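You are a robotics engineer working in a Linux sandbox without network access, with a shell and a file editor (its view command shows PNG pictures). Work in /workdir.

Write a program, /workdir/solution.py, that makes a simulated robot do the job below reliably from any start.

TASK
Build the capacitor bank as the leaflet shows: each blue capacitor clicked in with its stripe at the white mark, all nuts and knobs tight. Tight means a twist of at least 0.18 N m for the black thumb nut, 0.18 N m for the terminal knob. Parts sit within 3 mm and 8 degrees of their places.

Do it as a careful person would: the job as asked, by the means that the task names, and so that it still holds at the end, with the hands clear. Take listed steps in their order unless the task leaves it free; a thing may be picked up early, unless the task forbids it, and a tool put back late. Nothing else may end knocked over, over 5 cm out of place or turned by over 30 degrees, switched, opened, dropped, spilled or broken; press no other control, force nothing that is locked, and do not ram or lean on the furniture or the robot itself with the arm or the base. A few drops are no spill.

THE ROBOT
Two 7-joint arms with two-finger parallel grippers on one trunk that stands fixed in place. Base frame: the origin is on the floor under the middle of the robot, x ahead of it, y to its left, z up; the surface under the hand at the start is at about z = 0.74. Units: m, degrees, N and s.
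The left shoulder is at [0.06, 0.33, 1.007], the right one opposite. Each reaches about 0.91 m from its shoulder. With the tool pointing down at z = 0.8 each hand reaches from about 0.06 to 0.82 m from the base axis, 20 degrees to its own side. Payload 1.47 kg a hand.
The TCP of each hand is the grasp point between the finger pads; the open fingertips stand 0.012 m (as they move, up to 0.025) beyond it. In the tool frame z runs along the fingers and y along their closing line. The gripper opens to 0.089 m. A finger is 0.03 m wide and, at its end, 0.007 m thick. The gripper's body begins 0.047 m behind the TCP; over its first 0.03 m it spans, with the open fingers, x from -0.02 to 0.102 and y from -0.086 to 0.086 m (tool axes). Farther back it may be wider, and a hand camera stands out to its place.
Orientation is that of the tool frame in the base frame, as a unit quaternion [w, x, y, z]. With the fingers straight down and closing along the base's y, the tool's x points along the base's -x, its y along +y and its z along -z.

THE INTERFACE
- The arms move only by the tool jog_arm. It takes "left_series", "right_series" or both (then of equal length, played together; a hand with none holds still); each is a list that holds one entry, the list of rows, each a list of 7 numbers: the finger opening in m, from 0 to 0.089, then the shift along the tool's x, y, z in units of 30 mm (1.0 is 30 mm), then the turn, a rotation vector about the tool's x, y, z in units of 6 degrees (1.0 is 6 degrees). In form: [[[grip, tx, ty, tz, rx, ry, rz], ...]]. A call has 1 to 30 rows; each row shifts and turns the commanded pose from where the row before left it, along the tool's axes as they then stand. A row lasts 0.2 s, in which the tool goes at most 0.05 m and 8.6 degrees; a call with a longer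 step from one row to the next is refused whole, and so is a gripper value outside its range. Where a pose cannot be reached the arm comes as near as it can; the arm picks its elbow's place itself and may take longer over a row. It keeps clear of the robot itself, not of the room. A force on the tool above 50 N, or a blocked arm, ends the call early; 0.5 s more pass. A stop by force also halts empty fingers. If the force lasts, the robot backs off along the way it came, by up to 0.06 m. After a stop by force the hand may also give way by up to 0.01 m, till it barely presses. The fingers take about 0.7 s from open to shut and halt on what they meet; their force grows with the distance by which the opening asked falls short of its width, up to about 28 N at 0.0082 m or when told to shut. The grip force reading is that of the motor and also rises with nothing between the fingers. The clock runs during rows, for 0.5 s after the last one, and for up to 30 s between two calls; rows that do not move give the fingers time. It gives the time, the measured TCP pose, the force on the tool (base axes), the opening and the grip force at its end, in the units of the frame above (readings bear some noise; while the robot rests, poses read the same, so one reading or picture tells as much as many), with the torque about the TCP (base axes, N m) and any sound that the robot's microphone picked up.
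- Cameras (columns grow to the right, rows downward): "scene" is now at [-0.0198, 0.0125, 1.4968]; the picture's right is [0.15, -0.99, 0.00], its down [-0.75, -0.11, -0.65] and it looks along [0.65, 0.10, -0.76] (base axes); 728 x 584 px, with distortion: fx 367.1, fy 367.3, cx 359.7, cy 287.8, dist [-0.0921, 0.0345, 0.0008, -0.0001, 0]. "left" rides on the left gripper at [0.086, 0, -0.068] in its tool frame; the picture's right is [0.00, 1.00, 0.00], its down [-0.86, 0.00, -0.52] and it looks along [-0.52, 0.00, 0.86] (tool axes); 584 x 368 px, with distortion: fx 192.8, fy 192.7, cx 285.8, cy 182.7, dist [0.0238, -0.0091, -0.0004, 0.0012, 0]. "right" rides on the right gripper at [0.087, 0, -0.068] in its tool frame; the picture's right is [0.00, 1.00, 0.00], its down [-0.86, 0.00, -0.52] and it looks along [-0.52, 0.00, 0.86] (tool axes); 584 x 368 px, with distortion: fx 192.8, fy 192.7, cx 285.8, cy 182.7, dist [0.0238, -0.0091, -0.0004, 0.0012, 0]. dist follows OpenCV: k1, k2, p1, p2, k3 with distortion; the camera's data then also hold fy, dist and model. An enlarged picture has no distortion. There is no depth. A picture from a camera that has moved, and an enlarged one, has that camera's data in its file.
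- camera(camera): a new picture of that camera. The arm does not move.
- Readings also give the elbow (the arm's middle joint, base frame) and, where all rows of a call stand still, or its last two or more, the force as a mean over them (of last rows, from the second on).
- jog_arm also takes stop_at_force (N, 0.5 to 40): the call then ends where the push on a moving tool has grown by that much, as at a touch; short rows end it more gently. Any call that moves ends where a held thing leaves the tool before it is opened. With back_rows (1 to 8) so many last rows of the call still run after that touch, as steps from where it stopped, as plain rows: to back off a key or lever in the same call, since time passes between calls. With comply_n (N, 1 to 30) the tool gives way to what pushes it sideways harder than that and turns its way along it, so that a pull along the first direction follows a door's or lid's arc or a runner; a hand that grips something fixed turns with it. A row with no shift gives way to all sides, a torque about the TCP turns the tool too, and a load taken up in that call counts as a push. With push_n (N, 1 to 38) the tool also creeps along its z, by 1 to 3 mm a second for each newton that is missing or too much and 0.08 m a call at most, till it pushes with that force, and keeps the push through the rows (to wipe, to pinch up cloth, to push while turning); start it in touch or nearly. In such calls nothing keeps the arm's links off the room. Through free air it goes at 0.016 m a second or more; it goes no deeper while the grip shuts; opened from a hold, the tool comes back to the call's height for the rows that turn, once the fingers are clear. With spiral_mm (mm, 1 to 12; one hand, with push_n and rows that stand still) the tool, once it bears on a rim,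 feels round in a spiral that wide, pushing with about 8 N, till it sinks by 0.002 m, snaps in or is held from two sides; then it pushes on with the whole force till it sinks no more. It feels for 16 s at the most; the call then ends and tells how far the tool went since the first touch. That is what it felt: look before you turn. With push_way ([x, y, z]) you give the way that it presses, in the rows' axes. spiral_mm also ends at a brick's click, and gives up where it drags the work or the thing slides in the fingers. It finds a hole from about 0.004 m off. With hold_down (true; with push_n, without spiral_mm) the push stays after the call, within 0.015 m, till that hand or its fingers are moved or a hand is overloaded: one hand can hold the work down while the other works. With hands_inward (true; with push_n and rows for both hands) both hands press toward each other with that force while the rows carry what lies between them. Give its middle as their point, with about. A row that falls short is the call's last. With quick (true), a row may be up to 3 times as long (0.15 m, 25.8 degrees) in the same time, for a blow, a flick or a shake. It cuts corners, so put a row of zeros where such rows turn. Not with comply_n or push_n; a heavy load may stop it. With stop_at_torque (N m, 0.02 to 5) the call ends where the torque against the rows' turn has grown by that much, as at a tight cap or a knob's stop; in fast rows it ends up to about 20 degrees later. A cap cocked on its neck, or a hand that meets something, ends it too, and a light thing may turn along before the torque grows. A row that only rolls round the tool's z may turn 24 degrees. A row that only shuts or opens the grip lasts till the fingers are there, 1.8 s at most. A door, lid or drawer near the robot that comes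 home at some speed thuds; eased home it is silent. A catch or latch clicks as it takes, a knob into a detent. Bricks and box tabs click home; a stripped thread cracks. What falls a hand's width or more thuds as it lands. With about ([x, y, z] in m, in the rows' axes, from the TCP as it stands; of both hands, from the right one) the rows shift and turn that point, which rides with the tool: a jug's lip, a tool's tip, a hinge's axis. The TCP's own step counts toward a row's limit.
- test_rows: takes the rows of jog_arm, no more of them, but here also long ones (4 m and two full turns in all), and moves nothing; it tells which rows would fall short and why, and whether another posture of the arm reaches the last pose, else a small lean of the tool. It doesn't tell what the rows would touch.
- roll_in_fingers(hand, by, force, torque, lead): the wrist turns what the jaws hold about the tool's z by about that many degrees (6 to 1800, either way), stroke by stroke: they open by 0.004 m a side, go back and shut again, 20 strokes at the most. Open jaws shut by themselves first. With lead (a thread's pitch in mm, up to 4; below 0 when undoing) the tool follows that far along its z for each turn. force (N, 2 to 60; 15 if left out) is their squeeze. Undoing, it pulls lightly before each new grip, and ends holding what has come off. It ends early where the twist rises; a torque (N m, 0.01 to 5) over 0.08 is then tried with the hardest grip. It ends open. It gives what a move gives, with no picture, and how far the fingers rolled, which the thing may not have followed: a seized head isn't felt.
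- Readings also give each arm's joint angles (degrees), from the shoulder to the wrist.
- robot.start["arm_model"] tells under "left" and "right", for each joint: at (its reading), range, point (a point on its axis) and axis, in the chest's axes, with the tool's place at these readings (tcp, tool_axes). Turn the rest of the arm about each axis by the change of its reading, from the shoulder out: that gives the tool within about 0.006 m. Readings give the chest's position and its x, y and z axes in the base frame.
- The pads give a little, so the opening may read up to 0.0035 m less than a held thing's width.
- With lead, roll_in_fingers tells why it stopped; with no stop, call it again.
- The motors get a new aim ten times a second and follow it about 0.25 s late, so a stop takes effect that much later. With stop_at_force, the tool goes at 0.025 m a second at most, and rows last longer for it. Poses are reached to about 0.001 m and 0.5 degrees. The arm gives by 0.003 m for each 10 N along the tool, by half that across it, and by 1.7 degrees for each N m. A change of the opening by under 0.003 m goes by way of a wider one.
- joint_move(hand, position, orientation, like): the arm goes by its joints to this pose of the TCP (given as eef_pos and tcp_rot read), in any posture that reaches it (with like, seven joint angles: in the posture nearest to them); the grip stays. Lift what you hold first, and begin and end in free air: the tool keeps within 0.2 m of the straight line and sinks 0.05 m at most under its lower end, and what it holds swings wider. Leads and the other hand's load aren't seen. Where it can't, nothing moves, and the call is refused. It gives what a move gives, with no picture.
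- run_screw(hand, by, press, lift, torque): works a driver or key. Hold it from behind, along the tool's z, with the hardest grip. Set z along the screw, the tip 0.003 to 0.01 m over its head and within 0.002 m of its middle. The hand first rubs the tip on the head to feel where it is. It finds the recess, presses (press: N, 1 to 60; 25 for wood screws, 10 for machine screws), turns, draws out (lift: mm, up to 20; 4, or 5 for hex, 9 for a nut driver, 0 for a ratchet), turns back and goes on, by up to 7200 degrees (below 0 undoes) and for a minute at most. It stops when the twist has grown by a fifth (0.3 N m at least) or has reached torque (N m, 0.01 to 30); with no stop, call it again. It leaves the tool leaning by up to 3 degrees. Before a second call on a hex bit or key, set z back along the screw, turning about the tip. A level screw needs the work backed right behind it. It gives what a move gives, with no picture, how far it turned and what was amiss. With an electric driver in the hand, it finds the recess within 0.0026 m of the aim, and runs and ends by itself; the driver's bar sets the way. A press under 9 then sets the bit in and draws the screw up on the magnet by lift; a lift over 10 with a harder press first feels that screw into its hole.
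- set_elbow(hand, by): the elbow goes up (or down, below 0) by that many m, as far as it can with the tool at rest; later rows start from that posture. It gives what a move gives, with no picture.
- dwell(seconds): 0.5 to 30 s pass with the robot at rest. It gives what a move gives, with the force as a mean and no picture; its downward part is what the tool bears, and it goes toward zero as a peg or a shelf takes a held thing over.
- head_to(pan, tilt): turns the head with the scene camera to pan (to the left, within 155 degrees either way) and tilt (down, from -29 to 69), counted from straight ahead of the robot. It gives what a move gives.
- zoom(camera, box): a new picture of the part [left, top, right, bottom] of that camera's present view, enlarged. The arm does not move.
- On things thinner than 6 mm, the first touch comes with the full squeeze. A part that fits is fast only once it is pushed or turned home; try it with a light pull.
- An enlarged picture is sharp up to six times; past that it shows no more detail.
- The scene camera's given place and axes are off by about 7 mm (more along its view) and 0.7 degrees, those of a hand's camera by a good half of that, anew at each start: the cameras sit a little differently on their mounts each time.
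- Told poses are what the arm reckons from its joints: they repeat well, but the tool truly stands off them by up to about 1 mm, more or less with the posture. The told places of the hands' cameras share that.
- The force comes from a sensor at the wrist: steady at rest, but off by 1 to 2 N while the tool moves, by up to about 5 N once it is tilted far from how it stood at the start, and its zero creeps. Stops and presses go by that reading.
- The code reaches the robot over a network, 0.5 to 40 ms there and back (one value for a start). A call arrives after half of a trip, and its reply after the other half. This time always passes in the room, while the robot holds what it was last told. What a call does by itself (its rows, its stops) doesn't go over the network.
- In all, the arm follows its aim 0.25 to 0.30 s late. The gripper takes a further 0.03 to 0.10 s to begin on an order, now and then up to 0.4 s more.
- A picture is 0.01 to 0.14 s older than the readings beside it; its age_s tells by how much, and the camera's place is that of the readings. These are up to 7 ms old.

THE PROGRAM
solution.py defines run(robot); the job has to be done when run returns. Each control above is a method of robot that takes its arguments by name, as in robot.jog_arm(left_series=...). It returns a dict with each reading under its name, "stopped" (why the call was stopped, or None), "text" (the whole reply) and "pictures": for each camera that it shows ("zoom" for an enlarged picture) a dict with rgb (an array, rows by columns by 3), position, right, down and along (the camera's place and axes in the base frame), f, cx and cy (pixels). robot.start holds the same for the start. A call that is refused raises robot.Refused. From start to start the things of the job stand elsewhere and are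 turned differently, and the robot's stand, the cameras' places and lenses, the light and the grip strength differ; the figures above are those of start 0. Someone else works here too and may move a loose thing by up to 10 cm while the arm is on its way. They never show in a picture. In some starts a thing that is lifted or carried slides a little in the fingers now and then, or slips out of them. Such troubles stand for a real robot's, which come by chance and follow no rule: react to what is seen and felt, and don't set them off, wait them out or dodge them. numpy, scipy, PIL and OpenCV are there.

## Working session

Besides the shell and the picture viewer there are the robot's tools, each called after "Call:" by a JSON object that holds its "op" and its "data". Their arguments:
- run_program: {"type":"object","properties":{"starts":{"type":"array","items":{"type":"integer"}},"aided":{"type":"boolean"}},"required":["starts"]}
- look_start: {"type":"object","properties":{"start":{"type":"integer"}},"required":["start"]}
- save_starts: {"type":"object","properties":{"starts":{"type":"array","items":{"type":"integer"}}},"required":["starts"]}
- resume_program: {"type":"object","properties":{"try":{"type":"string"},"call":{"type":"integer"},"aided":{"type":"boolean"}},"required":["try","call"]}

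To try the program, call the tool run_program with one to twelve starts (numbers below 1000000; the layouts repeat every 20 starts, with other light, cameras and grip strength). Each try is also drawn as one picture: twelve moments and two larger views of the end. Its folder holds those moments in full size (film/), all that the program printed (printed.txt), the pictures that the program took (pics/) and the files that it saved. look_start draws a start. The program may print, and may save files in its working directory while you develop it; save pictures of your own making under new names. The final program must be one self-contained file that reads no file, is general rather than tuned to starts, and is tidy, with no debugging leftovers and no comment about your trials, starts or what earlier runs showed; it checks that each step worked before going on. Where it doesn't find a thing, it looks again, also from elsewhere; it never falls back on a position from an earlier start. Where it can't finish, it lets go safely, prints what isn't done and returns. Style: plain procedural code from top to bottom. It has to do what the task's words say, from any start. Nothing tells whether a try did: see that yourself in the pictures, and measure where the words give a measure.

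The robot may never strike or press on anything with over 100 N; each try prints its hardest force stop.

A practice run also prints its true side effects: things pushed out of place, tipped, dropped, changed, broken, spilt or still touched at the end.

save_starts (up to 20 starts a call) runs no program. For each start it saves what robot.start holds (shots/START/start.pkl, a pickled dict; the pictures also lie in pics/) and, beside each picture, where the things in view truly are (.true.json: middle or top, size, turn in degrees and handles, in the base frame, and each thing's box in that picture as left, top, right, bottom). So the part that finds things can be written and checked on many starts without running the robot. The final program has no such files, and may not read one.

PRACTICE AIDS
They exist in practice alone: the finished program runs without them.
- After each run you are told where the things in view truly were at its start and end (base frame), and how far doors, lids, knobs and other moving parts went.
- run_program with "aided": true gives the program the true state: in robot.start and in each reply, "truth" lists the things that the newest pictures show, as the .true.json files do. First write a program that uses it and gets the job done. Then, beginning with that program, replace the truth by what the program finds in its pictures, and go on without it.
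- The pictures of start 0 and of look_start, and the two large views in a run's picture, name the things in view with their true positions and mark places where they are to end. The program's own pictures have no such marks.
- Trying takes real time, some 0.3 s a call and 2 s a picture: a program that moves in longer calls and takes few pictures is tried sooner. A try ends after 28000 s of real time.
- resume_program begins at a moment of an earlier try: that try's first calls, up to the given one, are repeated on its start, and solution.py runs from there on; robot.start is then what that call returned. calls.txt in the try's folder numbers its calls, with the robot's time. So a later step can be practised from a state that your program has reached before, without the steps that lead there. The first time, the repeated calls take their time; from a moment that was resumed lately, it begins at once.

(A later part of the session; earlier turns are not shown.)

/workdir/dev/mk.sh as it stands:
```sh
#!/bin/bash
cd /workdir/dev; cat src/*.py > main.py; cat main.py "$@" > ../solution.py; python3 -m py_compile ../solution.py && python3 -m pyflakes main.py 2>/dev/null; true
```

```bash
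cd /workdir/dev; sed -n 1,400p src/e_work.py
```

```text
# ---------------------------------------------------------------- planning grasps

STEPS = ([("capacitor", pose(x, y, 14)) for x, y in CUPS] + [("strap", pose(0, 27, 64))]
         + [("nut", pose(x, 27, 74)) for x in (-92, 92)]
         + [("red bar", pose(-43, -67, 34, 180)), ("blue bar", pose(43, -67, 34)), ("snubber", pose(0, -67, 15)),
            ("red knob", pose(-43, -67, 39)), ("blue knob", pose(43, -67, 39))])

# How each kind is put in. The fingers take it this far along its x, with their tips this far above
# its underside, at this width. Its underside can first touch at "entry" and goes down to "rest".
BAR = dict(along=58, tips=1.6, width=21, entry=48.2, rest=34, slack=1.6, force=5)
KNOB = dict(along=0, tips=7.5, width=26, entry=48.2, rest=45, slack=1.8, force=4, seated_tips=12.5)
FITTING = {
    "capacitor": dict(along=0, tips=12, width=35, entry=24, rest=14, force=17, seated_tips=50),
    "strap": dict(along=0, tips=2, width=40, entry=82.5, rest=64, slack=2.5, force=5),
    "nut": dict(along=0, tips=2, width=26, entry=82.5, rest=79.8, slack=1.4, force=4, seated_tips=3),
    "snubber": dict(along=0, tips=10, width=26, entry=25.2, rest=15, slack=2.5, force=5),
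    "red bar": BAR, "blue bar": BAR, "red knob": KNOB, "blue knob": KNOB,
}
TORQUE = 0.3


def patch(xs, ys, zs):
    return np.array(list(itertools.product(xs, ys, zs)), float)


# Other ways to hold a part: the axis to close along, the width, the points that the pads may bear
# on, how many of them they must, and the points that the fingers have to miss.
NOTHING = np.zeros((0, 3))
BAR_PINCHES = [(1, 21, np.vstack([patch(range(36, 70, 3), [0], [2]), patch([68], [0], range(5, 22, 3))]), 6, NOTHING),
               (0, 4.5, patch([67.7], range(-8, 9, 4), range(10, 33, 4)), 8, patch([67.7], range(-11, 12, 2), [0, 5])),
               (2, 4, patch(range(4, 50, 5), range(-8, 9, 4), [2]), 10, patch([65, 70], range(-11, 12, 2), [2]))]
KNOB_PINCHES = [(1, 26, patch([0], [0], np.arange(10, 22, 1.5)), 4, NOTHING)]
PINCHES = {
    "capacitor": [(1, 35, patch([0], [0], range(3, 48, 3)), 4, NOTHING)],
    "strap": [(1, 40, patch(range(-12, 13, 6), [0], (3, 5, 7)), 10, NOTHING)],
    "nut": [(1, 26, patch([0], [0], np.arange(6, 14.1, 1)), 5, NOTHING)],
    "snubber": [(1, 26, patch(range(-12, 13, 6), [0], range(5, 32, 5)), 8, NOTHING),
                (0, 46, patch([0], range(-10, 11, 2), [*range(3, 21, 2), 27, 29, 31]), 5,
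                 patch([0], range(-9, 10, 2), [23.5])),
                (2, 34, patch(range(-12, 13, 6), range(-10, 11, 4), [17]), 8, NOTHING)],
    "red bar": BAR_PINCHES, "blue bar": BAR_PINCHES, "red knob": KNOB_PINCHES, "blue knob": KNOB_PINCHES,
}


def fitting_grip(kind, spin, tips="tips"):
    """The tool's pose on an upright part that is to be put in."""
    fitting = FITTING[kind]
    return tool_pose((fitting["along"], 0, fitting[tips] + tip_reach(fitting["width"])), spin)


def fitting_options(kind, seat):
    """The grips, the part's poses at rest that go with them, and their costs."""
    if kind in THREADED:
        spins, turns = range(0, 360, 20), range(0, 360, 30)
    elif kind == "capacitor":
        spins, turns = (0, 180, 12, -12, 168, -168, 24, -24), (0,)
    else:
        spins, turns = (0, 180), (0, 180) if kind == "strap" else (0,)
    rest = raised(seat, FITTING[kind]["rest"] - seat[2, 3])
    pairs = list(itertools.product(spins, turns))
    costs = [3 * abs((spin + 90) % 180 - 90) * (kind == "capacitor") + 60 * ("bar" in kind and spin == 0)
             for spin, _ in pairs]
    return (np.array([fitting_grip(kind, spin) for spin, _ in pairs]),
            np.array([rest @ pose(yaw=turn) for _, turn in pairs]), np.array(costs))


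def untried(pick):
    """Whether no pick like this one has failed."""
    steps = (step_of(inv(other) @ pick) for other in FAILED_PICKS)
    return not any(norm(step[:3]) < 12 and norm(step[3:]) < 18 for step in steps)


def direct_plan(thing, seat):
    """The hand, the grip and the rest on the board with which a part goes straight in, or None."""
    kind, width = thing["kind"], FITTING[thing["kind"]]["width"]
    if lean_of(thing["pose"]) > 8:
        return None
    grips, rests, costs = fitting_options(kind, seat)
    picks, places, options = thing["pose"] @ grips, board_pose() @ rests @ grips, []
    for hand in ARMS:
        first, last = wrist_of(hand, picks)[1], wrist_of(hand, places)[1]
        total = costs + 0.5 * abs(first - last) + 0.3 * abs(last) + 0.1 * abs(first) + 25 * ARMS[hand]["parked"]
        total += whim(len(total))
        possible = reachable(hand, picks, 80) & reachable(hand, places, 50)
        options += [(total[k], hand, k) for k in np.flatnonzero(possible)]
    near, wide = height_map(things_but(thing), 1), height_map(things_but(thing), 3 if on_mat(thing) else 1)
    for _, hand, k in sorted(options):
        if (headroom(picks[k], hand_points(width + (14 if on_mat(thing) else 8), 4), wide) > 0.5
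                and headroom(places[k], hand_points(width + 8, 4), near) > 0.5 and untried(picks[k])):
            held = {"kind": kind, "grasp": inv(grips[k]), "width": width}
            if way_to(hand, picks[k], places[k], held, others=things_but(thing)):
                return hand, grips[k], rests[k]
    return None


@functools.cache
def pinch_grips(kind, number):
    """All sound tool poses of a pinch, in the part's frame, with their costs."""
    axis, width, bearing_points, least, forbidden = PINCHES[kind][number]
    axes = np.eye(3)[:, [(axis + 2) % 3, axis, (axis + 1) % 3]]
    tip = tip_reach(width)
    turns = [motion([0, 0, 0, 0, angle, 0]) @ pose(yaw=flip) for angle in range(0, 360, 10) for flip in (0, 180)]
    shifts = [pose(x, 0, depth - tip) for x in range(-21, 22, 3) for depth in (*np.arange(-14, 15, 2), 18, 22, 27, 33)]
    grips = (frame(axes, bearing_points.mean(0)) @ np.array(turns)[:, None] @ np.array(shifts)).reshape(-1, 4, 4)
    on, off, whole = (placed(inv(grips), points) for points in (bearing_points, forbidden, SKIN[kind][::3, :3]))
    touching = (abs(on[..., 0]) < 13.5) & (on[..., 2] < tip - 1) & (on[..., 2] > tip - 37)
    good = ((touching.sum(1) >= least) & (whole[..., 2].min(1) > -42)
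            & ~((abs(off[..., 0]) < 17) & (off[..., 2] < tip + 2)).any(1))
    depth = np.where(touching, np.minimum(tip - on[..., 2], 15 - abs(on[..., 0])), 0).max(1)
    costs = (90 * least / np.clip(touching.sum(1), 1, 3 * least) + 4 * np.maximum(9 - depth, 0)
             + 0.5 * abs(on[..., 0].mean(1)))
    return grips[good], costs[good]


def tilt_cost(tilts):
    return np.where((tilts > -36) & (tilts < 64), np.where(tilts < 0, -0.8, 0.5) * tilts, np.inf)


def regrips(kind, at):
    """Ways to take a part as it lies and to set it down as near upright as may be.

    They come as arrays of costs, widths, grips in the part's frame, and the tool's heights and tilts at setting down.
    """
    level = direction(at[2, :2]) if lean_of(at) > 1 else 0
    spins = [pose(yaw=level + turn) for turn in range(0, 180, 15)] if kind in ROUND else [np.eye(4)]
    flank = (1, 0, 0) if kind in ROUND else (0, 1, 0)
    another_go = 20 if over_board(placed(at, [MIDDLE[kind]])[0], 30) else 250
    rests = [((0, 0, 1), 0), (flank, another_go), (np.negative(flank), another_go), ((0, 0, -1), 2 * another_go)]
    ways = [([], [], np.zeros((0, 4, 4)), [], [])]
    for (number, (axis, width, *_)), spin in itertools.product(enumerate(PINCHES[kind]), spins):
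        slant = abs(np.degrees(np.arcsin(np.clip((at @ spin)[2, axis], -1, 1))))
        if slant > 32:
            continue
        grips, costs = pinch_grips(kind, number)
        rim = np.vstack([corners(solid) for solid in hand_solids(width + 4)])
        picks = at @ spin @ grips
        costs = costs + 2 * slant + tilt_cost(np.degrees(np.arctan2(picks[:, 2, 0], -picks[:, 2, 2])))
        keep = np.isfinite(costs) & (picks[:, 2, :3] @ rim.T + picks[:, 2, 3:] > 0.8).all(1)
        grips, costs = grips[keep], costs[keep]
        for (side, rank), lean in itertools.product(rests, (0, 15, -15)):
            if side[axis] or (side[2] < 0 and "bar" in kind):
                continue
            up = Rotation.from_rotvec(lean * np.eye(3)[axis], degrees=True).apply(side)
            ups = up @ grips[:, :3, :3]
            tilts = np.degrees(np.arctan2(ups[:, 0], -ups[:, 2]))
            heights = grips[:, :3, 3] @ up - (CORNERS[kind] @ up).min()
            total = costs + rank + 2 * abs(lean) + tilt_cost(tilts)
            good = np.isfinite(total) & ((ups @ rim.T).min(1) + heights > 1.5)
            ways.append((total[good], np.full(good.sum(), width), spin @ grips[good], heights[good], tilts[good]))
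    return [np.concatenate(column) for column in zip(*ways)]


def shifting_options(thing):
    """The regrips within reach, the best first.

    Each is the hand, the width, the grip in the part's frame, and the tool's height, tilt and roll at setting down.
    """
    costs, widths, grips, heights, tilts = regrips(thing["kind"], thing["pose"])
    picks, options = thing["pose"] @ grips, []
    for hand in ARMS:
        total = costs + 0.15 * abs(wrist_of(hand, picks)[1]) + 40 * ARMS[hand]["parked"] + whim(len(costs))
        options += [(total[k], hand, widths[k], grips[k], heights[k], tilts[k], 0)
                    for k in np.flatnonzero(reachable(hand, picks, 85))]
    return [option[1:] for option in sorted(options, key=lambda option: option[0])]


def board_headings(pitch):
    """Headings all round, with those along the lanes between the board's parts among them."""
    return direction(board_pose()[:2, 0]) + np.arange(0, 360, pitch)


def plucking_options(thing):
    """Ways to take a part by any two opposite sides and to set it down as it hangs, the best first.

    One that already lies free on the mat is set down aslant, to tip it onto another side.
    """
    kind, options = thing["kind"], []
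    roll = 42 * (lean_of(thing["pose"]) > 20 and on_mat(thing))
    points = np.vstack([SKIN[kind][::1 + len(SKIN[kind]) // 400, :3], CORNERS[kind]])
    span = int(SIZE[kind] / 4)
    shifts = np.array(list(itertools.product(range(-4 * span, 4 * span + 1, 3), range(-2 * span, 2 * span + 6, 2))))
    for heading, tilt in itertools.product(board_headings(10), range(-20, 61, 10)):
        tool, up = tool_pose(middle_of(thing), heading, tilt), tool_pose((0, 0, 0), 0, tilt, roll)[2, :3]
        x, y, z = placed(inv(tool) @ thing["pose"], points).T
        beyond = np.maximum(abs(x - shifts[:, :1]) - 15, z - shifts[:, 1:])
        high, low, inner_high, inner_low = (np.where(beyond < rim, side * y, -1e3)
                                            for rim in (2.5, -2.5) for side in (1, -1))
        widths = high.max(1) + low.max(1)
        bearings = [(side >= side.max(1)[:, None] - 0.6) for side in (inner_high, inner_low)]
        one, other = (side @ np.c_[x, z] / side.sum(1)[:, None] for side in bearings)
        skew = norm(one - other, axis=1) / np.maximum(widths, 8)
        good = ((widths > 3) & (widths < 70) & (widths - inner_high.max(1) - inner_low.max(1) < 1.5)
                & (skew < 0.6) & (shifts[:, 1] - z.min() < 60))
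        for k in np.flatnonzero(good):
            pick = tool @ pose(shifts[k, 0], (high[k].max() - low[k].max()) / 2, shifts[k, 1] - tip_reach(widths[k]))
            grip = inv(thing["pose"]) @ pick
            bearing_height = -(placed(inv(grip), CORNERS[kind]) @ up).min()
            fall = max(2 - (hand_points(round(widths[k]) + 16, 12) @ up).min() - bearing_height, 0)
            cost = (100 * skew[k] + 1.5 * norm(one[k] + other[k]) + 0.5 * abs(tilt) + 3 * fall
                    + 4 * max(beyond[k, bearings[0][k]].min() + 8, 0))
            options += [(cost + 40 * ARMS[hand]["parked"] + whim(), hand, widths[k], grip,
                         bearing_height + fall, tilt, roll) for hand in ARMS if reachable(hand, pick, 70)]
    return [option[1:] for option in sorted(options, key=lambda option: option[0])]


def settled(at):
    """A part that is set down nearly upright rocks onto its underside."""
    return pose(*at[:2, 3], 0, direction(at[:2, 0])) if lean_of(at) < 20 else at


def free_places(hand, held, stance, start, seat, reserved):
    """Tool poses, as high and tilted as the stance, that set the held part on free mat, the handiest to go on first."""
    kind, heights = held["kind"], height_map(THINGS + reserved, 6)
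    room = cv2.distanceTransform((heights == 0).astype(np.uint8), cv2.DIST_L2, 3)
    spots = [spot for spot in itertools.product(range(200, 760, 25), range(-600, 601, 25))
             if room_to_edge(spot) > 45 + 0.4 * SIZE[kind]]
    tools = (np.array([pose(*spot) for spot in spots])[:, None]
             @ np.array([pose(yaw=heading) @ stance for heading in range(0, 360, 20)])).reshape(-1, 4, 4)
    tools = tools[reachable(hand, tools, 85, 10)]
    parts = tools @ held["grasp"]
    footprints = placed(parts, CORNERS[kind][::1 + 3 * (kind in ROUND)])
    gaps = np.minimum(height_at(room, footprints).min(1), height_at(room, parts[:, :3, 3]))
    beyond, turns = wrist_of(hand, tools)
    costs = (norm(tools[:, :2, 3] - start[:2, 3], axis=1) + 0.5 * abs(turns - wrist_of(hand, start)[1])
             + abs(turns) * (180 - lean_of(stance)) / 40 + 4 * np.maximum(55 - gaps, 0)
             + 3 * np.maximum(110 - np.array([room_to_edge(part[:2, 3]) for part in parts]), 0))
    if lean_of(parts[0]) > 20:
        prices, _, grips, _, _ = regrips(kind, parts[0])
        onward = list(itertools.product(ARMS, grips[np.argsort(prices)[:40:5]]))
        costs += 3 * np.maximum(beyond + 130, 0) + 3 * np.maximum(110 - gaps, 0) + 0.5 * abs(turns)
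    elif seat is not None:
        grips, rests, _ = fitting_options(kind, seat)
        places = WORLD["goal"] @ rests @ grips
        onward = [(taker, grip) for taker in ARMS
                  for grip in np.unique(grips[reachable(taker, places, 50)], axis=0)[::1 + 3 * (kind in THREADED)]]
        costs += 0.5 * norm(parts[:, :2, 3] - places[0, :2, 3], axis=1)
    else:
        onward = []
    costs += 600 * ~np.any([reachable(taker, parts @ grip, 80, 15) for taker, grip in onward], axis=0)
    for k in np.argsort(costs + 1e4 * (gaps < 10))[:300]:
        if (gaps[k] >= 10 and headroom(tools[k], hand_points(round(held["width"]) + 16, 6), heights) > 0
                and not height_at(heights, placed(parts[k], SKIN[kind][:, :3])).any()
                and min(map(room_to_edge, footprints[k])) > 30):
            yield tools[k]


# ---------------------------------------------------------------- handling parts

def poised(thing, pick, width):
    """The pose just over a part from which the fingers go down to the pick in their own planes."""
    up = np.array([0, 0, 1]) - pick[2, 1] * pick[:3, 1]
    lift = corners_of(thing)[:, 2].max() + 6 - placed(pick, hand_points(round(width), 12))[:, 2].min()
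    return pose(*up / up[2] * lift) @ pick


def reach_for(hand, thing, pick, width, spare):
    """Comes down over a part, with the fingers opened by spare beyond its width."""
    above = poised(thing, pick, width)
    travel(hand, above, width + spare)
    if on_mat(thing):
        glide(hand, [above])
    glide(hand, [above, pick], stop_at_force=5)
    if told(hand)[2, 3] > pick[2, 3] + 2.5:
        FAILED_PICKS.append(pick)
        raise Setback(f"a finger met something by the {thing['kind']}")


def take(hand, thing, grip, width, spare):
    arm = ARMS[hand]
    reach_for(hand, thing, thing["pose"] @ grip, width, spare)
    unloaded = min(upward_force(hand), 1.5)
    glide(hand, [arm["aim"]], 0)
    if not 0.5 * width < opening(hand) < width + 5:
        glide(hand, [arm["aim"]], max(width, opening(hand)) + spare)
        give_up(thing)
        FAILED_PICKS.append(arm["aim"])
        WORLD["lost at"] = middle_of(thing)
        raise Setback(f"the fingers did not get the {thing['kind']}")
    grasp = inv(told(hand)) @ thing["pose"]
    grasp[1] = inv(grip)[1]
    forget(thing)
    arm["held"] = {"kind": thing["kind"], "grasp": motion(step_of(grasp)), "width": width}
    if not on_mat(thing):
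        lift_out(hand, unloaded, spare)


def lift_out(hand, unloaded, spare):
    """Lifts a part a little. If the board comes along, leaves the part there: it may be in its seat after all."""
    pick = ARMS[hand]["aim"]
    glide(hand, [raised(pick, 12)] * 3, pace=6)
    if upward_force(hand) > unloaded - 4:
        return
    glide(hand, [pick], pace=6)
    FAILED_PICKS.append(pick)
    thing = let_go(hand, spare)
    for kind, seat in open_steps():
        at = board_pose() @ seat
        if kind == thing["kind"] and norm(middle_of(thing) - middle_of({"kind": kind, "pose": at})) < 9:
            thing.update(seat=seat, pose=at)
    raise Setback(f"the {thing['kind']} is stuck")


def let_go(hand, spare):
    arm = ARMS[hand]
    held, arm["held"] = arm["held"], None
    THINGS.append({"kind": held["kind"], "pose": told(hand) @ held["grasp"]})
    if spare:
        glide(hand, [arm["aim"]], held["width"] + spare)
    return THINGS[-1]


def lower(hand, goal, force):
    """Lowers the held part till it bears with that force. After a touch the hand gives way, so it has to press on."""
    glide(hand, [goal], pace=3, stop_at_force=force)
    for _ in range(3):
        if clicked():
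            return
        glide(hand, [ARMS[hand]["aim"]] * 8, push_n=force, push_way=(-ARMS[hand]["aim"][2, :3]).tolist())
        if upward_force(hand) > 0.5 * force:
            return


def set_down(hand, place):
    travel(hand, place)
    lower(hand, place, 3)
    thing = let_go(hand, 16)
    thing["pose"] = settled(thing["pose"])
    thing["pose"] = raised(thing["pose"], -corners_of(thing)[:, 2].min())
    rise(hand)


def put_back(hand):
    """Sets down what the hand still holds, on the nearest free mat, or else where it is."""
    arm, held = ARMS[hand], ARMS[hand]["held"]
    for skipped in (0, 5, 25, None):
        tool = arm["aim"]
        down = raised(tool, -placed(tool @ held["grasp"], CORNERS[held["kind"]])[:, 2].min())
        with contextlib.suppress(Setback):
            if skipped is None:
                lower(hand, down, 3)
                let_go(hand, 8)
            else:
                places = free_places(hand, held, pose(*-tool[:2, 3]) @ down, tool, None, [])
                for place in itertools.islice(places, skipped, skipped + 10):
                    if way_to(hand, tool, place, held):
                        return set_down(hand, place)
        if not arm["held"]:
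            return


def nudge(thing):
    """Pushes a part that no grip frees towards more room, with the shut fingers."""
    middle, size = middle_of(thing), SIZE[thing["kind"]]
    heights, own, points = height_map(things_but(thing), 1), height_map([thing], 3), hand_points(0, 7)
    room = cv2.distanceTransform((heights < middle[2]).astype(np.uint8), cv2.DIST_L2, 3)
    lengths, options = np.arange(-size - 20, 50, 8), []
    choices = board_headings(15), range(0, 360, 90), (0, 30), (0, 6, -6, 11, -11), (-2, 6)
    for way, turn, tilt, aside, lift in itertools.product(*choices):
        line = pose(*middle, way)
        tools = motion(np.c_[placed(line, patch(lengths, [aside], [lift])), np.zeros((len(lengths), 3))])
        tools = tools @ tool_pose((0, 0, 0), way + turn, tilt) @ pose(z=-tip_reach(0))
        last = np.cumprod(headroom(tools, points, heights) > 1).sum() - 1
        if last >= 0 and lengths[last] > 0 and headroom(tools[0], points, own) > 0:
            track = placed(line, patch(np.arange(4, lengths[last] + size + 10, 4), [0], [0]))
            gaps = height_at(room, track)
            gain = min(gaps[-1], 40) + 3 * min(gaps.min(), size) - 0.5 * abs(aside) - lift - 0.2 * tilt + whim() / 3
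            options += [(gain, hand, tools[0], tools[last]) for hand in ARMS
                        if reachable(hand, tools, 80).all() and room_to_edge(track[-1]) > 60]
    if options:
        _, hand, first, last = max(options, key=lambda option: option[0])
        travel(hand, first, 0)
        if not glide(hand, [first], stop_at_force=5):
            glide(hand, [last], stop_at_force=8)
            glide(hand, [pose(*(first - last)[:2, 3] / 20) @ ARMS[hand]["aim"]])
        WORLD["lost at"], WORLD["slipped"] = middle, True


def shift(thing, seat, reserved=()):
    """Moves a measured part to free mat and turns it upright, or as near as one grip allows."""
    others, options = things_but(thing), functools.cache(lambda planner: planner(thing))
    for planner, spare, margin in ((shifting_options, 16, 3), (shifting_options, 9, 1), (plucking_options, 12, 2),
                                   (plucking_options, 8, 1), (shifting_options, 5, 0), (plucking_options, 5, 0)):
        heights, tried = height_map(others, margin), 0
        for hand, width, grip, height, *leans in options(planner):
            pick, points = thing["pose"] @ grip, hand_points(round(width + spare), 4)
            if any(headroom(at, points, heights) < 0.5 for at in (pick, poised(thing, pick, width))):
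                continue
            if not untried(pick):
                continue
            held = {"kind": thing["kind"], "grasp": inv(grip), "width": width}
            forget(thing)
            stance = tool_pose((0, 0, height), 0, *leans)
            places = list(itertools.islice(free_places(hand, held, stance, pick, seat, list(reserved)), 40))
            onward = (place for place in places
                      if not reserved and direct_plan(dict(held, pose=settled(place @ held["grasp"])), seat))
            places = [place for place in [*itertools.islice(onward, 2), *places[:3]] if way_to(hand, pick, place, held)]
            THINGS.append(thing)
            for place in places[:3]:
```

```bash
cd /workdir/dev; sed -n 401,760p src/e_work.py; cat harness.py; cat l.sh k.sh m.sh
```

```text
                if arm_agrees(hand, [raised(pick, 60), pick, raised(place, 60), place]):
                    take(hand, thing, grip, width, spare)
                    return set_down(hand, place)
            tried += 1
            if tried > 25:
                break
    nudge(thing)
    give_up(thing)
    raise Setback(f"no grip frees the {thing['kind']}")


def underside(hand):
    return (told(hand) @ ARMS[hand]["held"]["grasp"])[2, 3]


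def clicked():
    return WORLD["heard"] == "snap"


def is_in(hand):
    kind = ARMS[hand]["held"]["kind"]
    return clicked() if kind == "capacitor" else underside(hand) < FITTING[kind]["rest"] + FITTING[kind]["slack"]


def put_in(hand, rest):
    """Carries the held part to its rest on the board and lowers it there. It stays in the fingers."""
    arm, held = ARMS[hand], ARMS[hand]["held"]
    kind, fitting = held["kind"], FITTING[held["kind"]]
    travel(hand, board_pose() @ rest @ inv(held["grasp"]))
    least_slide = 1 if kind in THREADED else 2
    for attempt in range(4):
        WORLD["heard"] = None
        if not measure_held(hand, least_slide * (attempt != 2)):
            glide(hand, [arm["aim"]])
            raise Setback(f"the {kind} sits badly in the fingers")
        if not sight_board(look(hand)):
            raise Setback("the board is not where it was")
        goal = board_pose() @ rest @ inv(held["grasp"])
        if lean_of(goal) < 168 or norm((goal - arm["aim"])[:2, 3]) > 15:
            raise Setback(f"the {kind} or the board has shifted too far")
        entry = raised(goal, fitting["entry"] - fitting["rest"] + 3)
        if arm["aim"][2, 3] > entry[2, 3] + 25:
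            glide(hand, [raised(goal, arm["aim"][2, 3] - goal[2, 3])])
        lower(hand, home_in(hand, entry) @ goal, fitting["force"])
        if not is_in(hand):
            measure_held(hand, least_slide)
        if attempt and not is_in(hand):
            glide(hand, [arm["aim"]] * 3, push_n=max(fitting["force"], 8), spiral_mm=3)
        if is_in(hand):
            return
        glide(hand, [raised(arm["aim"], fitting["entry"] + 8 - underside(hand))])
    raise Setback(f"the {kind} does not go in")


def measure_seated(hand, thing):
    """The part's step from its seat, as the hand's camera sees it now, or None if it isn't there."""
    kind, expected = thing["kind"], board_pose() @ thing["seat"]
    view = look(hand, np.vstack([placed(raised(expected, lift), CORNERS[kind]) for lift in (0, 6)]))
    heights = height_map([other for other in things_but(thing) if corners_of(other)[:, 2].min() > expected[2, 3]])
    doubt = (1, 1, 3, 1, 1, 0.01) if kind in ROUND else (1.5, 1.5, 2, 2, 2, 2)
    at, share, _ = max((fit_edges(kind, raised(expected, lift), [view], heights, doubt, windows=(3, 2, 1, 0.6, 0.6))
                        for lift in (0, 3, 6)), key=lambda fit: fit[1])
    if kind == "capacitor":
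        turned, contrast = turned_to_stripe(view, at)
        at = turned_to_cross(view, turned if contrast > 0.15 and not seated("strap") else at)
    return step_of(inv(expected) @ at) if share > 0.35 else None


def check_seated(hand, thing, heading=None):
    """Looks at a part on the board and returns its step from its seat. One that isn't there has to be looked for."""
    for turn in (0, 90, -90):
        go_and_face(hand, middle_of(thing), (heading_of(ARMS[hand]["aim"]) if heading is None else heading) + turn, 175)
        step = measure_seated(hand, thing) if sight_board(look(hand)) else None
        highest = 9 if thing["kind"] in THREADED else 3
        if step is not None and norm(step[:2]) < 2.5 and step[2] < highest and norm(step[3:]) < 6:
            return step
    forget(thing)
    WORLD["lost at"], WORLD["slipped"] = middle_of(thing), True
    raise Setback(f"the {thing['kind']} does not sit right")


def screw_down(hand, thing):
    """Rolls the nut or knob between the fingers down its stud until it is tight."""
    arm, kind = ARMS[hand], thing["kind"]
    for _ in range(5):
        stopped = call("roll_in_fingers", hand=hand, by=1800, lead=1, torque=TORQUE)["stopped"]
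        arm["aim"], arm["exact"], arm["grip"] = told(hand), False, opening(hand)
        step = None if "twist" in str(stopped) else measure_seated(hand, thing)
        if step is None:
            break
        grip = fitting_grip(kind, heading_of(arm["aim"]), "seated_tips")
        home_in(hand, pose(*(thing["pose"] @ motion(step))[:3, 3]) @ grip)
    rise(hand)
    thing["done"] = check_seated(hand, thing)[2] < 3 and bool(stopped)


def best_grip_at(at, grips, width, others):
    """The hand and the grip, of these, that suit best for work on a seated part."""
    heights, points, options = height_map(others, 1), hand_points(width, 4), []
    for hand, grip in itertools.product(ARMS, grips):
        if reachable(hand, at @ grip, 50) and headroom(at @ grip, points, heights) > 0:
            cost = abs(wrist_of(hand, at @ grip)[1]) + 50 * ARMS[hand]["parked"] + 200 * (not untried(at @ grip))
            options.append((cost, hand, grip))
    if not options:
        raise Setback("no hand gets to a part on the board")
    return min(options, key=lambda option: option[0])[1:]


def go_back_to(thing):
    """Checks a seated part that is in doubt. Screws a nut or knob on till it is tight."""
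    kind = thing["kind"]
    if kind not in THREADED:
        check_seated(nearest_hand(middle_of(thing)), thing)
        thing["done"] = True
        return
    grips = [fitting_grip(kind, heading, "seated_tips") for heading in range(0, 360, 20)]
    hand, grip = best_grip_at(pose(*thing["pose"][:3, 3]), grips, FITTING[kind]["width"] + 10, things_but(thing))
    step = check_seated(hand, thing, heading_of(grip))
    reach_for(hand, thing, pose(*(thing["pose"] @ motion(step))[:3, 3]) @ grip, FITTING[kind]["width"], 10)
    screw_down(hand, thing)


def popped():
    """How many capacitors have popped out, by the sounds, and not clicked in again."""
    return max(len(seated("capacitor")) - WORLD["clicks"], 0)


def press_home():
    """Presses on one capacitor after the other with the shut fingers, beside the strap's place, till none is loose."""
    for force, thing in itertools.product((17, 30), seated("capacitor")[::-1]):
        outward = 4 * np.sign(thing["seat"][1, 3] - 27)
        grips = [pose(y=outward) @ fitting_grip("capacitor", spin, "seated_tips")
                 for spin in (0, 180, 10, -10, 170, -170)]
        with contextlib.suppress(Setback):
            if popped() and any(other is thing for other in THINGS):
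                hand, grip = best_grip_at(thing["pose"], grips, 0, things_but(thing))
                if seated("strap"):
                    go_and_face(hand, middle_of(thing), heading_of(thing["pose"] @ grip), 175)
                    sight_board(look(hand))
                else:
                    check_seated(hand, thing, heading_of(thing["pose"] @ grip))
                travel(hand, raised(thing["pose"] @ grip, 6), 0)
                WORLD["heard"] = None
                lower(hand, thing["pose"] @ grip, force)
                rise(hand)


def fit_part(thing, plan, seat):
    """Takes a measured part, puts it in, and checks that it sits."""
    (hand, grip, rest), kind = plan, thing["kind"]
    take(hand, thing, grip, FITTING[kind]["width"], 14 if on_mat(thing) else 8)
    put_in(hand, rest)
    thing = let_go(hand, None if kind in THREADED else 8)
    thing["seat"] = raised(rest, seat[2, 3] - rest[2, 3])
    set_board(board_pose())
    if kind in THREADED:
        return screw_down(hand, thing)
    rise(hand)
    check_seated(hand, thing)
    thing["done"] = True


# ---------------------------------------------------------------- bringing the board within reach

def open_steps():
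    taken = [(thing["kind"], thing["seat"][:3, 3]) for thing in THINGS if thing.get("done")]
    return [(kind, seat) for kind, seat in STEPS
            if not any(kind == other and norm(seat[:3, 3] - at) < 1 for other, at in taken)]


def in_the_way(start, goal):
    """The loose parts that the board would meet on sliding from start to goal."""
    rim = corners(SOLIDS["board"][0])
    swept = cv2.convexHull(np.vstack([placed(start, rim), placed(goal, rim)])[:, :2].astype(np.float32))
    if norm((goal - start)[:2, 3]) < 1:
        return []
    return [thing for thing in loose() if any(cv2.pointPolygonTest(swept, (float(x), float(y)), True) > -7
                                              for x, y, _ in placed(thing["pose"], SKIN[thing["kind"]][::4, :3]))]


def board_goal(spare):
    """The place for the board from which every open step can be done, for the least extra work."""
    now = board_pose()
    shifts = sorted(itertools.product(range(-180, 41, 10), range(-140, 141, 10)), key=norm)
    goals = np.array([pose(x, y) for x, y in shifts]) @ now
    costs = norm(shifts, axis=1) + 2 * np.maximum(norm(shifts, axis=1) - 45, 0) + 20 * np.any(shifts, axis=1)
    leaflet = height_map([thing for thing in THINGS if thing["kind"] == "leaflet"], 8)
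    sweep = np.array([[135 * np.cos(a), 135 * np.sin(a), -47] for a in np.arange(0, 6.28, 0.15)])
    for kind, seat in open_steps():
        grips, rests, _ = fitting_options(kind, seat)
        count = 12 if kind in THREADED else 4 if kind != "capacitor" else 2
        places = goals[:, None] @ (rests @ grips)[:count]
        takers = {hand: reachable(hand, places, 50, spare).any(1) for hand in ARMS}
        direct = [takers[hand] for hand in ARMS for thing in loose(kind)
                  if norm(middle_of(thing)[:2] - SHOULDER[hand][:2]) < 685 or hand == nearest_hand(middle_of(thing))]
        costs += np.where(np.any(list(takers.values()), axis=0), 70 * ~np.any(direct, axis=0), np.inf)
        if kind in THREADED:
            costs[headroom(goals @ seat @ fitting_grip(kind, 0, "seated_tips"), sweep, leaflet) < 0] = np.inf
    rims = placed(goals, corners(SOLIDS["board"][0])[:4])
    costs[height_at(leaflet, rims).any(1) & np.any(shifts, axis=1)] = np.inf
    best = np.inf, now
    for k in np.argsort(costs):
        if costs[k] < best[0] and min(map(room_to_edge, rims[k])) > 15:
            best = min(best, (costs[k] + 70 * len(in_the_way(now, goals[k])), goals[k]), key=lambda option: option[0])
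    return best[1]


def slide_board(goal):
    """Slides the board over the mat by an empty cup and its mark."""
    now, filled = board_pose(), [tuple(thing["seat"][:2, 3]) for thing in THINGS if "seat" in thing]
    grips = [tool_pose((x, y - 2.3, 16 + tip_reach(47.6)), spin)
             for x, y in CUPS if (x, y) not in filled for spin in (0, 180)]
    heights = height_map(things_but(WORLD["board"]), 2)
    options = [(3 * abs(grip[0, 3]) + abs(grip[1, 3]) + 0.1 * abs(wrist_of(hand, now @ grip)[1]), hand, grip)
               for hand in ARMS for grip in grips if reachable(hand, np.array([now, goal]) @ grip, 80).all()
               and headroom(np.array([now, goal]) @ grip, hand_points(58, 4), heights).min() > 0]
    if not options:
        raise Setback("the board is out of reach")
    _, hand, grip = min(options, key=lambda option: option[0])
    travel(hand, now @ grip, 58)
    if not sight_board(look(hand)):
        raise Setback("the board is not where it was")
    pick = board_pose() @ grip
    offset = home_in(hand, raised(pick, 12))
    if not glide(hand, [offset @ pick], stop_at_force=5):
        glide(hand, [ARMS[hand]["aim"]], 0)
        if abs(opening(hand) - 47) < 4:
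            glide(hand, [offset @ goal @ grip], stop_at_force=18)
            set_board(told(hand) @ inv(grip))
    glide(hand, [ARMS[hand]["aim"]], 56)
    rise(hand)
    if not sight_board(look(hand)):
        raise Setback("the board is not where it was slid")


def place_board():
    """Slides the board to where the hands can work on it, if it isn't there; parts in its way are moved first."""
    if np.allclose(board_goal(2), board_pose()):
        WORLD["goal"] = board_pose()
        return
    goal = WORLD["goal"] = board_goal(10)
    for _ in range(8):
        now = board_pose()
        blocking = in_the_way(now, goal)
        if not blocking:
            return slide_board(goal)
        thing = blocking[0]
        if inspect(nearest_hand(middle_of(thing)), thing) and any(other is thing for other in in_the_way(now, goal)):
            seat = next(seat for kind, seat in open_steps() if kind == thing["kind"])
            shift(thing, seat, [{"kind": "board", "pose": at} for at in (goal, (now + goal) / 2)])
        if not all_there():
            raise Setback("a part has moved")
    raise Setback("the board's way is not free")


# ---------------------------------------------------------------- the job

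def next_step():
    """The first open step. The cups are filled from the far side, so that nothing is carried over the capacitors."""
    steps = open_steps()
    if steps[0][0] != "capacitor" or not loose("capacitor"):
        return steps[0]
    source = inv(board_pose()) @ np.r_[np.median([middle_of(thing) for thing in loose("capacitor")], axis=0), 1]
    return max((step for step in steps if step[0] == "capacitor"), key=lambda step: norm(step[1][:, 3] - source))


def strays():
    return [thing for thing in loose() if over_board(middle_of(thing))]


def work_on(kind, seat):
    """One piece of work towards a step: clears the board, sees to a doubtful part, or finds, moves or fits its own."""
    doubtful = [thing for thing in THINGS if "seat" in thing and not thing.get("done")]
    if doubtful and not strays():
        return go_back_to(doubtful[0])
    if not strays() and not loose(kind):
        return search_bench(True)
    choice = sorted(strays() or loose(kind), key=lambda thing: norm(middle_of(thing) - (board_pose() @ seat)[:3, 3]))
    thing = next((thing for thing in choice if not strays() and direct_plan(thing, seat)), choice[0])
    if thing["kind"] != kind:
        seat = next(seat for other, seat in open_steps() if other == thing["kind"])
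    plan = direct_plan(thing, seat)
    hand, heading = (plan[0], heading_of(thing["pose"] @ plan[1])) if plan else (nearest_hand(middle_of(thing)), None)
    if not inspect(hand, thing, heading) or not all_there() and not WORLD["searched"]:
        return
    plan = direct_plan(thing, seat) if thing["kind"] == kind and not doubtful and len(strays()) < 2 else None
    if plan:
        fit_part(thing, plan, seat)
    else:
        shift(thing, seat)


def free_hands():
    for hand, arm in ARMS.items():
        if arm["held"]:
            put_back(hand)
        rise(hand)


def build():
    rounds, left, stay_loose = 0, len(STEPS), 0
    while open_steps() or popped() > stay_loose:
        rounds, left = (0 if len(open_steps()) < left else rounds + 1), min(left, len(open_steps()))
        if rounds > 20:
            return
        if rounds % 10 == 0:
            FAILED_PICKS.clear()
        WORLD["whim"] = 15 * max(rounds - 2, 0)
        try:
            free_hands()
            WORLD["heard"] = None
            if rounds % 5 == 4:
                survey()
            if not all_there() and not WORLD["searched"]:
                search_bench(False)
            WORLD["searched"] = not all_there()
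            if WORLD.get("goal") is None or norm((WORLD["goal"] - board_pose())[:2, 3]) > 8:
                place_board()
            if popped() > stay_loose and not strays():
                press_home()
                stay_loose = popped()
            else:
                work_on(*next_step())
        except (Setback, WORLD["robot"].Refused) as setback:
            print(f"Setback: {setback}")
            WORLD["searched"] = False


def run(robot):
    WORLD.update(robot=robot, readings=dict(robot.start))
    for name, picture in robot.start["pictures"].items():
        LENS[name] = {"fix": np.eye(4), "f": picture["f"], "centre": np.array([picture["cx"], picture["cy"]]),
                      "size": np.array(picture["rgb"].shape[1::-1])}
    for hand, arm in ARMS.items():
        arm["aim"] = told(hand)
        LENS[hand]["mount"] = inv(told(hand)) @ camera_of(robot.start["pictures"][hand])
    for _ in range(3):
        try:
            get_bearings()
        except (Setback, robot.Refused) as setback:
            print(f"Setback: {setback}")
        else:
            build()
            break
    with contextlib.suppress(Setback, robot.Refused):
        free_hands()
        for hand in ARMS:
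            park(hand)
    undone = [kind for kind, _ in open_steps()] + ["capacitor (popped out)"] * popped()
    print("Not done: " + ", ".join(undone) if undone else "The capacitor bank is built.")


# ================= development harness =================
import pickle, sys, traceback, copy, time as _time
_PICS=[]; _F=None; _G=globals(); _STAT={'drops':0}
def _t(): return WORLD['readings'].get('time_s')
def _p(T): return f"({T[0,3]:.1f},{T[1,3]:.1f},{T[2,3]:.1f}|{direction(T[:2,0]):.1f},{lean_of(T):.1f})"
def _log(s):
    _F.write(f"{_t():7.1f} #{len(_PICS):3d} {s}\n"); _F.flush()
def _fmt(a):
    if isinstance(a,np.ndarray): return _p(a) if a.shape==(4,4) else str(np.round(a,2).tolist()) if a.size<8 else '..'
    if isinstance(a,dict): return a['kind']+_p(a['pose']) if 'kind' in a and 'pose' in a else 'view' if 'rgb' in a else '{}'
    if isinstance(a,(tuple,list)): return '['+','.join(map(_fmt,a[:5]))+']'
    if isinstance(a,float): return f"{a:.2f}"
    return str(a)
_NAME={'board':'link board','strap':'hold-down strap','red bar':'sleeved bus bar','blue bar':'sleeved bus bar','snubber':'snubber capacitor','capacitor':'link capacitor','nut':'black thumb nut','red knob':'terminal knob','blue knob':'terminal knob'}
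def _truth(kind,at):
    m=placed(at,[MIDDLE[kind]])[0]; c=[t for t in WORLD['readings'].get('truth',[]) if t['name']==_NAME[kind]]
    if not c: return ''
    t=min(c,key=lambda t:norm(np.array(t['centre'])*1e3-BENCH-m)); d=m-(np.array(t['centre'])*1e3-BENCH)
    return f" TRUTH d={np.round(d,1).tolist()} dyaw={wrap(direction(at[:2,0])-t['yaw']):.1f} tilt={t['tilt']}"
def _trace(name,after=None,before=False):
    f=_G[name]
    def g(*a,**k):
        if before: _log(f"> {name} {' '.join(map(_fmt,a))}")
        c=_time.process_time(); r=f(*a,**k)
        _log(f"{name} {'' if before else ' '.join(map(_fmt,a))} -> {_fmt(r)} {after(r,*a) if after else ''} [{_time.process_time()-c:.1f}]")
        return r
    _G[name]=g
_new_view=new_view
def new_view(rgb,camera,focal,centre,cover=()):
    _PICS.append(dict(jpg=cv2.imencode('.jpg',np.ascontiguousarray(rgb),[1,96,cv2.IMWRITE_JPEG_SAMPLING_FACTOR,cv2.IMWRITE_JPEG_SAMPLING_FACTOR_444])[1],args=(camera,focal,centre,cover),things=copy.deepcopy(THINGS),arms=copy.deepcopy(ARMS),told={h:told(h) for h in ARMS},outline=WORLD.get('outline'),lens=copy.deepcopy(LENS),tag=sys._getframe(2).f_code.co_name,t=_t(),truth=WORLD['readings'].get('truth')))
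    return _new_view(rgb,camera,focal,centre,cover)
_call=call
def call(control,**a):
    _DRIFT=abs(elbow_drift(a['hand'])).max() if 'hand' in a else 0
    try: r=_call(control,**a)
    except WORLD['robot'].Refused as e:
        _log(f"   REFUSED {control} {str(e)[:200]}"); raise
    h=a.get('hand') or ('left' if 'left_series' in a else 'right')
    heard=[l for l in r['text'].splitlines() if l.startswith('heard')]
    opt={k:v for k,v in a.items() if k in('stop_at_force','push_n','spiral_mm','by')}
    if control in('jog_arm','roll_in_fingers') and (opt or r['stopped'] or heard):
        ex={k:v for k,v in r.items() if not k.startswith(('left','right','chest','head','time','text','pict','truth','stopped'))}
        _log(f"   {control} {opt} at {_p(told(h))} F={r[h+'_force']} w={opening(h):.1f} {(r['stopped'] or '').replace('the force on the tool changed by as much as was asked','touch')[:90].split('; the comm')[0]} {ex}")
    elif control=='joint_move' and _DRIFT>15: _log(f"   joint_move {h} drift {_DRIFT:.0f} -> {abs(elbow_drift(h)).max():.0f} {r[h+'_joint angles']}")
    elif heard: _log(f"   {control} {heard}")
    for l in r['text'].splitlines():
        if 'out of reach' in l: _log('   '+l[:200]+str(r[h+'_joint angles']))
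    if control=='test_rows' and any('fall short' in k for k in r): _log('   test_rows '+r['text'][:300].replace('\n',' '))
    return r
_fit=fit_edges
def fit_edges(kind,*a,**k):
    r=_fit(kind,*a,**k); _STAT['fit']=f"share {r[1]:.2f} doubt {np.round(r[2],2).tolist()}"
    _STAT['best']=max(_STAT.get('best',0),r[1]); return r
def _best(): return f"best {_STAT.pop('best',0):.2f}"
_sp=search_pose
def search_pose(*a,**k):
    r=_sp(*a,**k); _STAT['share']=f"colour {r[1]:.2f}"; return r
_setback=Setback.__init__
def _sb(self,m):
    Exception.__init__(self,m); _log('SETBACK '+m)
    k=len(open_steps()); _STAT['sb',k]=_STAT.get(('sb',k),0)+1
    if _STAT['sb',k]>_LIMIT: raise KeyboardInterrupt
_LIMIT=9
Setback.__init__=_sb
_trace('calibrate',lambda r:str({h:np.round(step_of(LENS[h]['fix']),2).tolist() for h in ARMS})+_p(WORLD['board']['pose'])+_truth('board',WORLD['board']['pose']))
_trace('get_bearings',lambda r:str(np.round(step_of(LENS['scene']['fix']),2).tolist())+''.join('\n      '+_fmt(t)+(_truth(t['kind'],t['pose']) if t['kind']!='leaflet' else '') for t in THINGS))
_trace('sight_board',lambda r,*a:_p(WORLD['board']['pose'])+_STAT['fit']+_best()[:0])
_trace('inspect',lambda r,h,t,*a:_truth(t['kind'],t['pose'])+' '+_STAT['fit']+_best()[:0])
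_trace('measure_anyhow',lambda r,h,t,*a:_STAT.get('share','')); _trace('go_back_to',before=True); _trace('nudge',before=True); _trace('press_home',lambda r:str(popped()),True)
_trace('measure_held',lambda r,h,*a:str(np.round(step_of(inv(ARMS[h]['held']['grasp'])@np.diag([1,-1,-1,1.])),1).tolist())+_best()+_truth(ARMS[h]['held']['kind'],told(h)@ARMS[h]['held']['grasp']))
_trace('measure_seated',lambda r,*a:_best())
_trace('board_goal'); _trace('slide_board',before=True); _trace('survey',lambda r:str({k:missing(k) for k in STOCK if missing(k)}))
_trace('search_bench',lambda r,*a:str({k:missing(k) for k in STOCK if missing(k)}),True)
_trace('take',lambda r,h,*a:f"w={opening(h):.1f}"); _trace('set_down',before=True); _trace('shift',before=True); _trace('put_in',lambda r,h,*a:f"under {underside(h):.1f}"); _trace('work_on',before=True); _trace('arm_agrees')
_home=home_in
def home_in(h,g):
    r=_home(h,g); _log(f"   home_in off {np.round(r[:2,3],2).tolist()} miss {np.round((g-told(h))[:3,3],2).tolist()}"); return r
_disc=discover
def discover(*a):
    n=len(THINGS); c=_time.process_time(); _disc(*a); _log(f'discover {len(a[0])} '+' '.join(_fmt(t)+_truth(t['kind'],t['pose']) for t in THINGS[n:n+3])+f" [{_time.process_time()-c:.1f}]")
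_rech=recheck
def recheck(*a):
    b=list(THINGS); r=_rech(*a)
    if r: _log('recheck lost '+' '.join(_fmt(t) for t in b if not any(t is o for o in THINGS)))
    return r
_work=work_on
def work_on(*a):
    k=len(open_steps()); _STAT['w',k]=_STAT.get(('w',k),0)+1
    if _STAT['w',k]>_LIMIT+3: raise KeyboardInterrupt
    return _work(*a)
_run=run
def run(robot):
    global _F
    _F=open('log.txt','w'); WORLD['readings']=dict(robot.start)
    try: _run(robot)
    except KeyboardInterrupt: print('given up')
    except BaseException: traceback.print_exc(file=sys.stdout)
    finally:
        _log('END'); print('sim',_t(),'pics',len(_PICS)); pickle.dump(_PICS,open('views.pkl','wb'))
#!/bin/bash
# l.sh run [from-time]
f=$(ls /workdir/runs/$1*/log.txt); awk -v t=${2:-0} -v u=${3:-99999} '$1+0>=t && $1+0<=u' $f | grep -v "^      [a-z]" | grep -v "work_on  ->\|set_down  ->" | sed 's/ doubt \[[^]]*\]//; s/ \[0\.[0-9]\]$//; s/stopped in row [0-9]* ([a-z]* hand): //; s/ {}$//; s/jog_arm {.stop_at_force.: \([0-9.]*\)}/jog F\1/; s/\.0\([,|)]\)/\1/g' | cut -c1-200
#!/bin/bash
# k.sh run [from] [to]: key lines only
./l.sh "$@" | grep -v "test_rows\|home_in\|joint_move\|sight_board\|measure_held\|jog F5 .* w=[0-9.]* $\|search_bench  ->\|shift  ->\|go_back_to  ->\|> search_bench\|roll_in_fingers.*{'fing\|arm_agrees.*True\|discover [0-9] $" | cut -c1-175
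#!/bin/bash
# m.sh run from to: only the main events
./l.sh "$@" | grep -v test_rows | grep "INJECT\|SETBACK\|REFUSED\|reach\|inspect\| take\|> set_down\|discover [0-9] [a-z]\|recheck\|put_in\|heard\|go_back_to [a-z]\|nudge\|press_home" | sed 's/ share [0-9.]*//; s/ dyaw=[-0-9.]*//; s/\([0-9]\)\.[0-9]\([,|)]\)/\1\2/g; s/ -> None//; s/ None ->//; s/  */ /g' | cut -c1-150
```

```bash
cd /workdir/dev; mkdir -p bak/v6 && cp src/*.py bak/v6/; ./mk.sh harness.py
```

```text
(no output)
```

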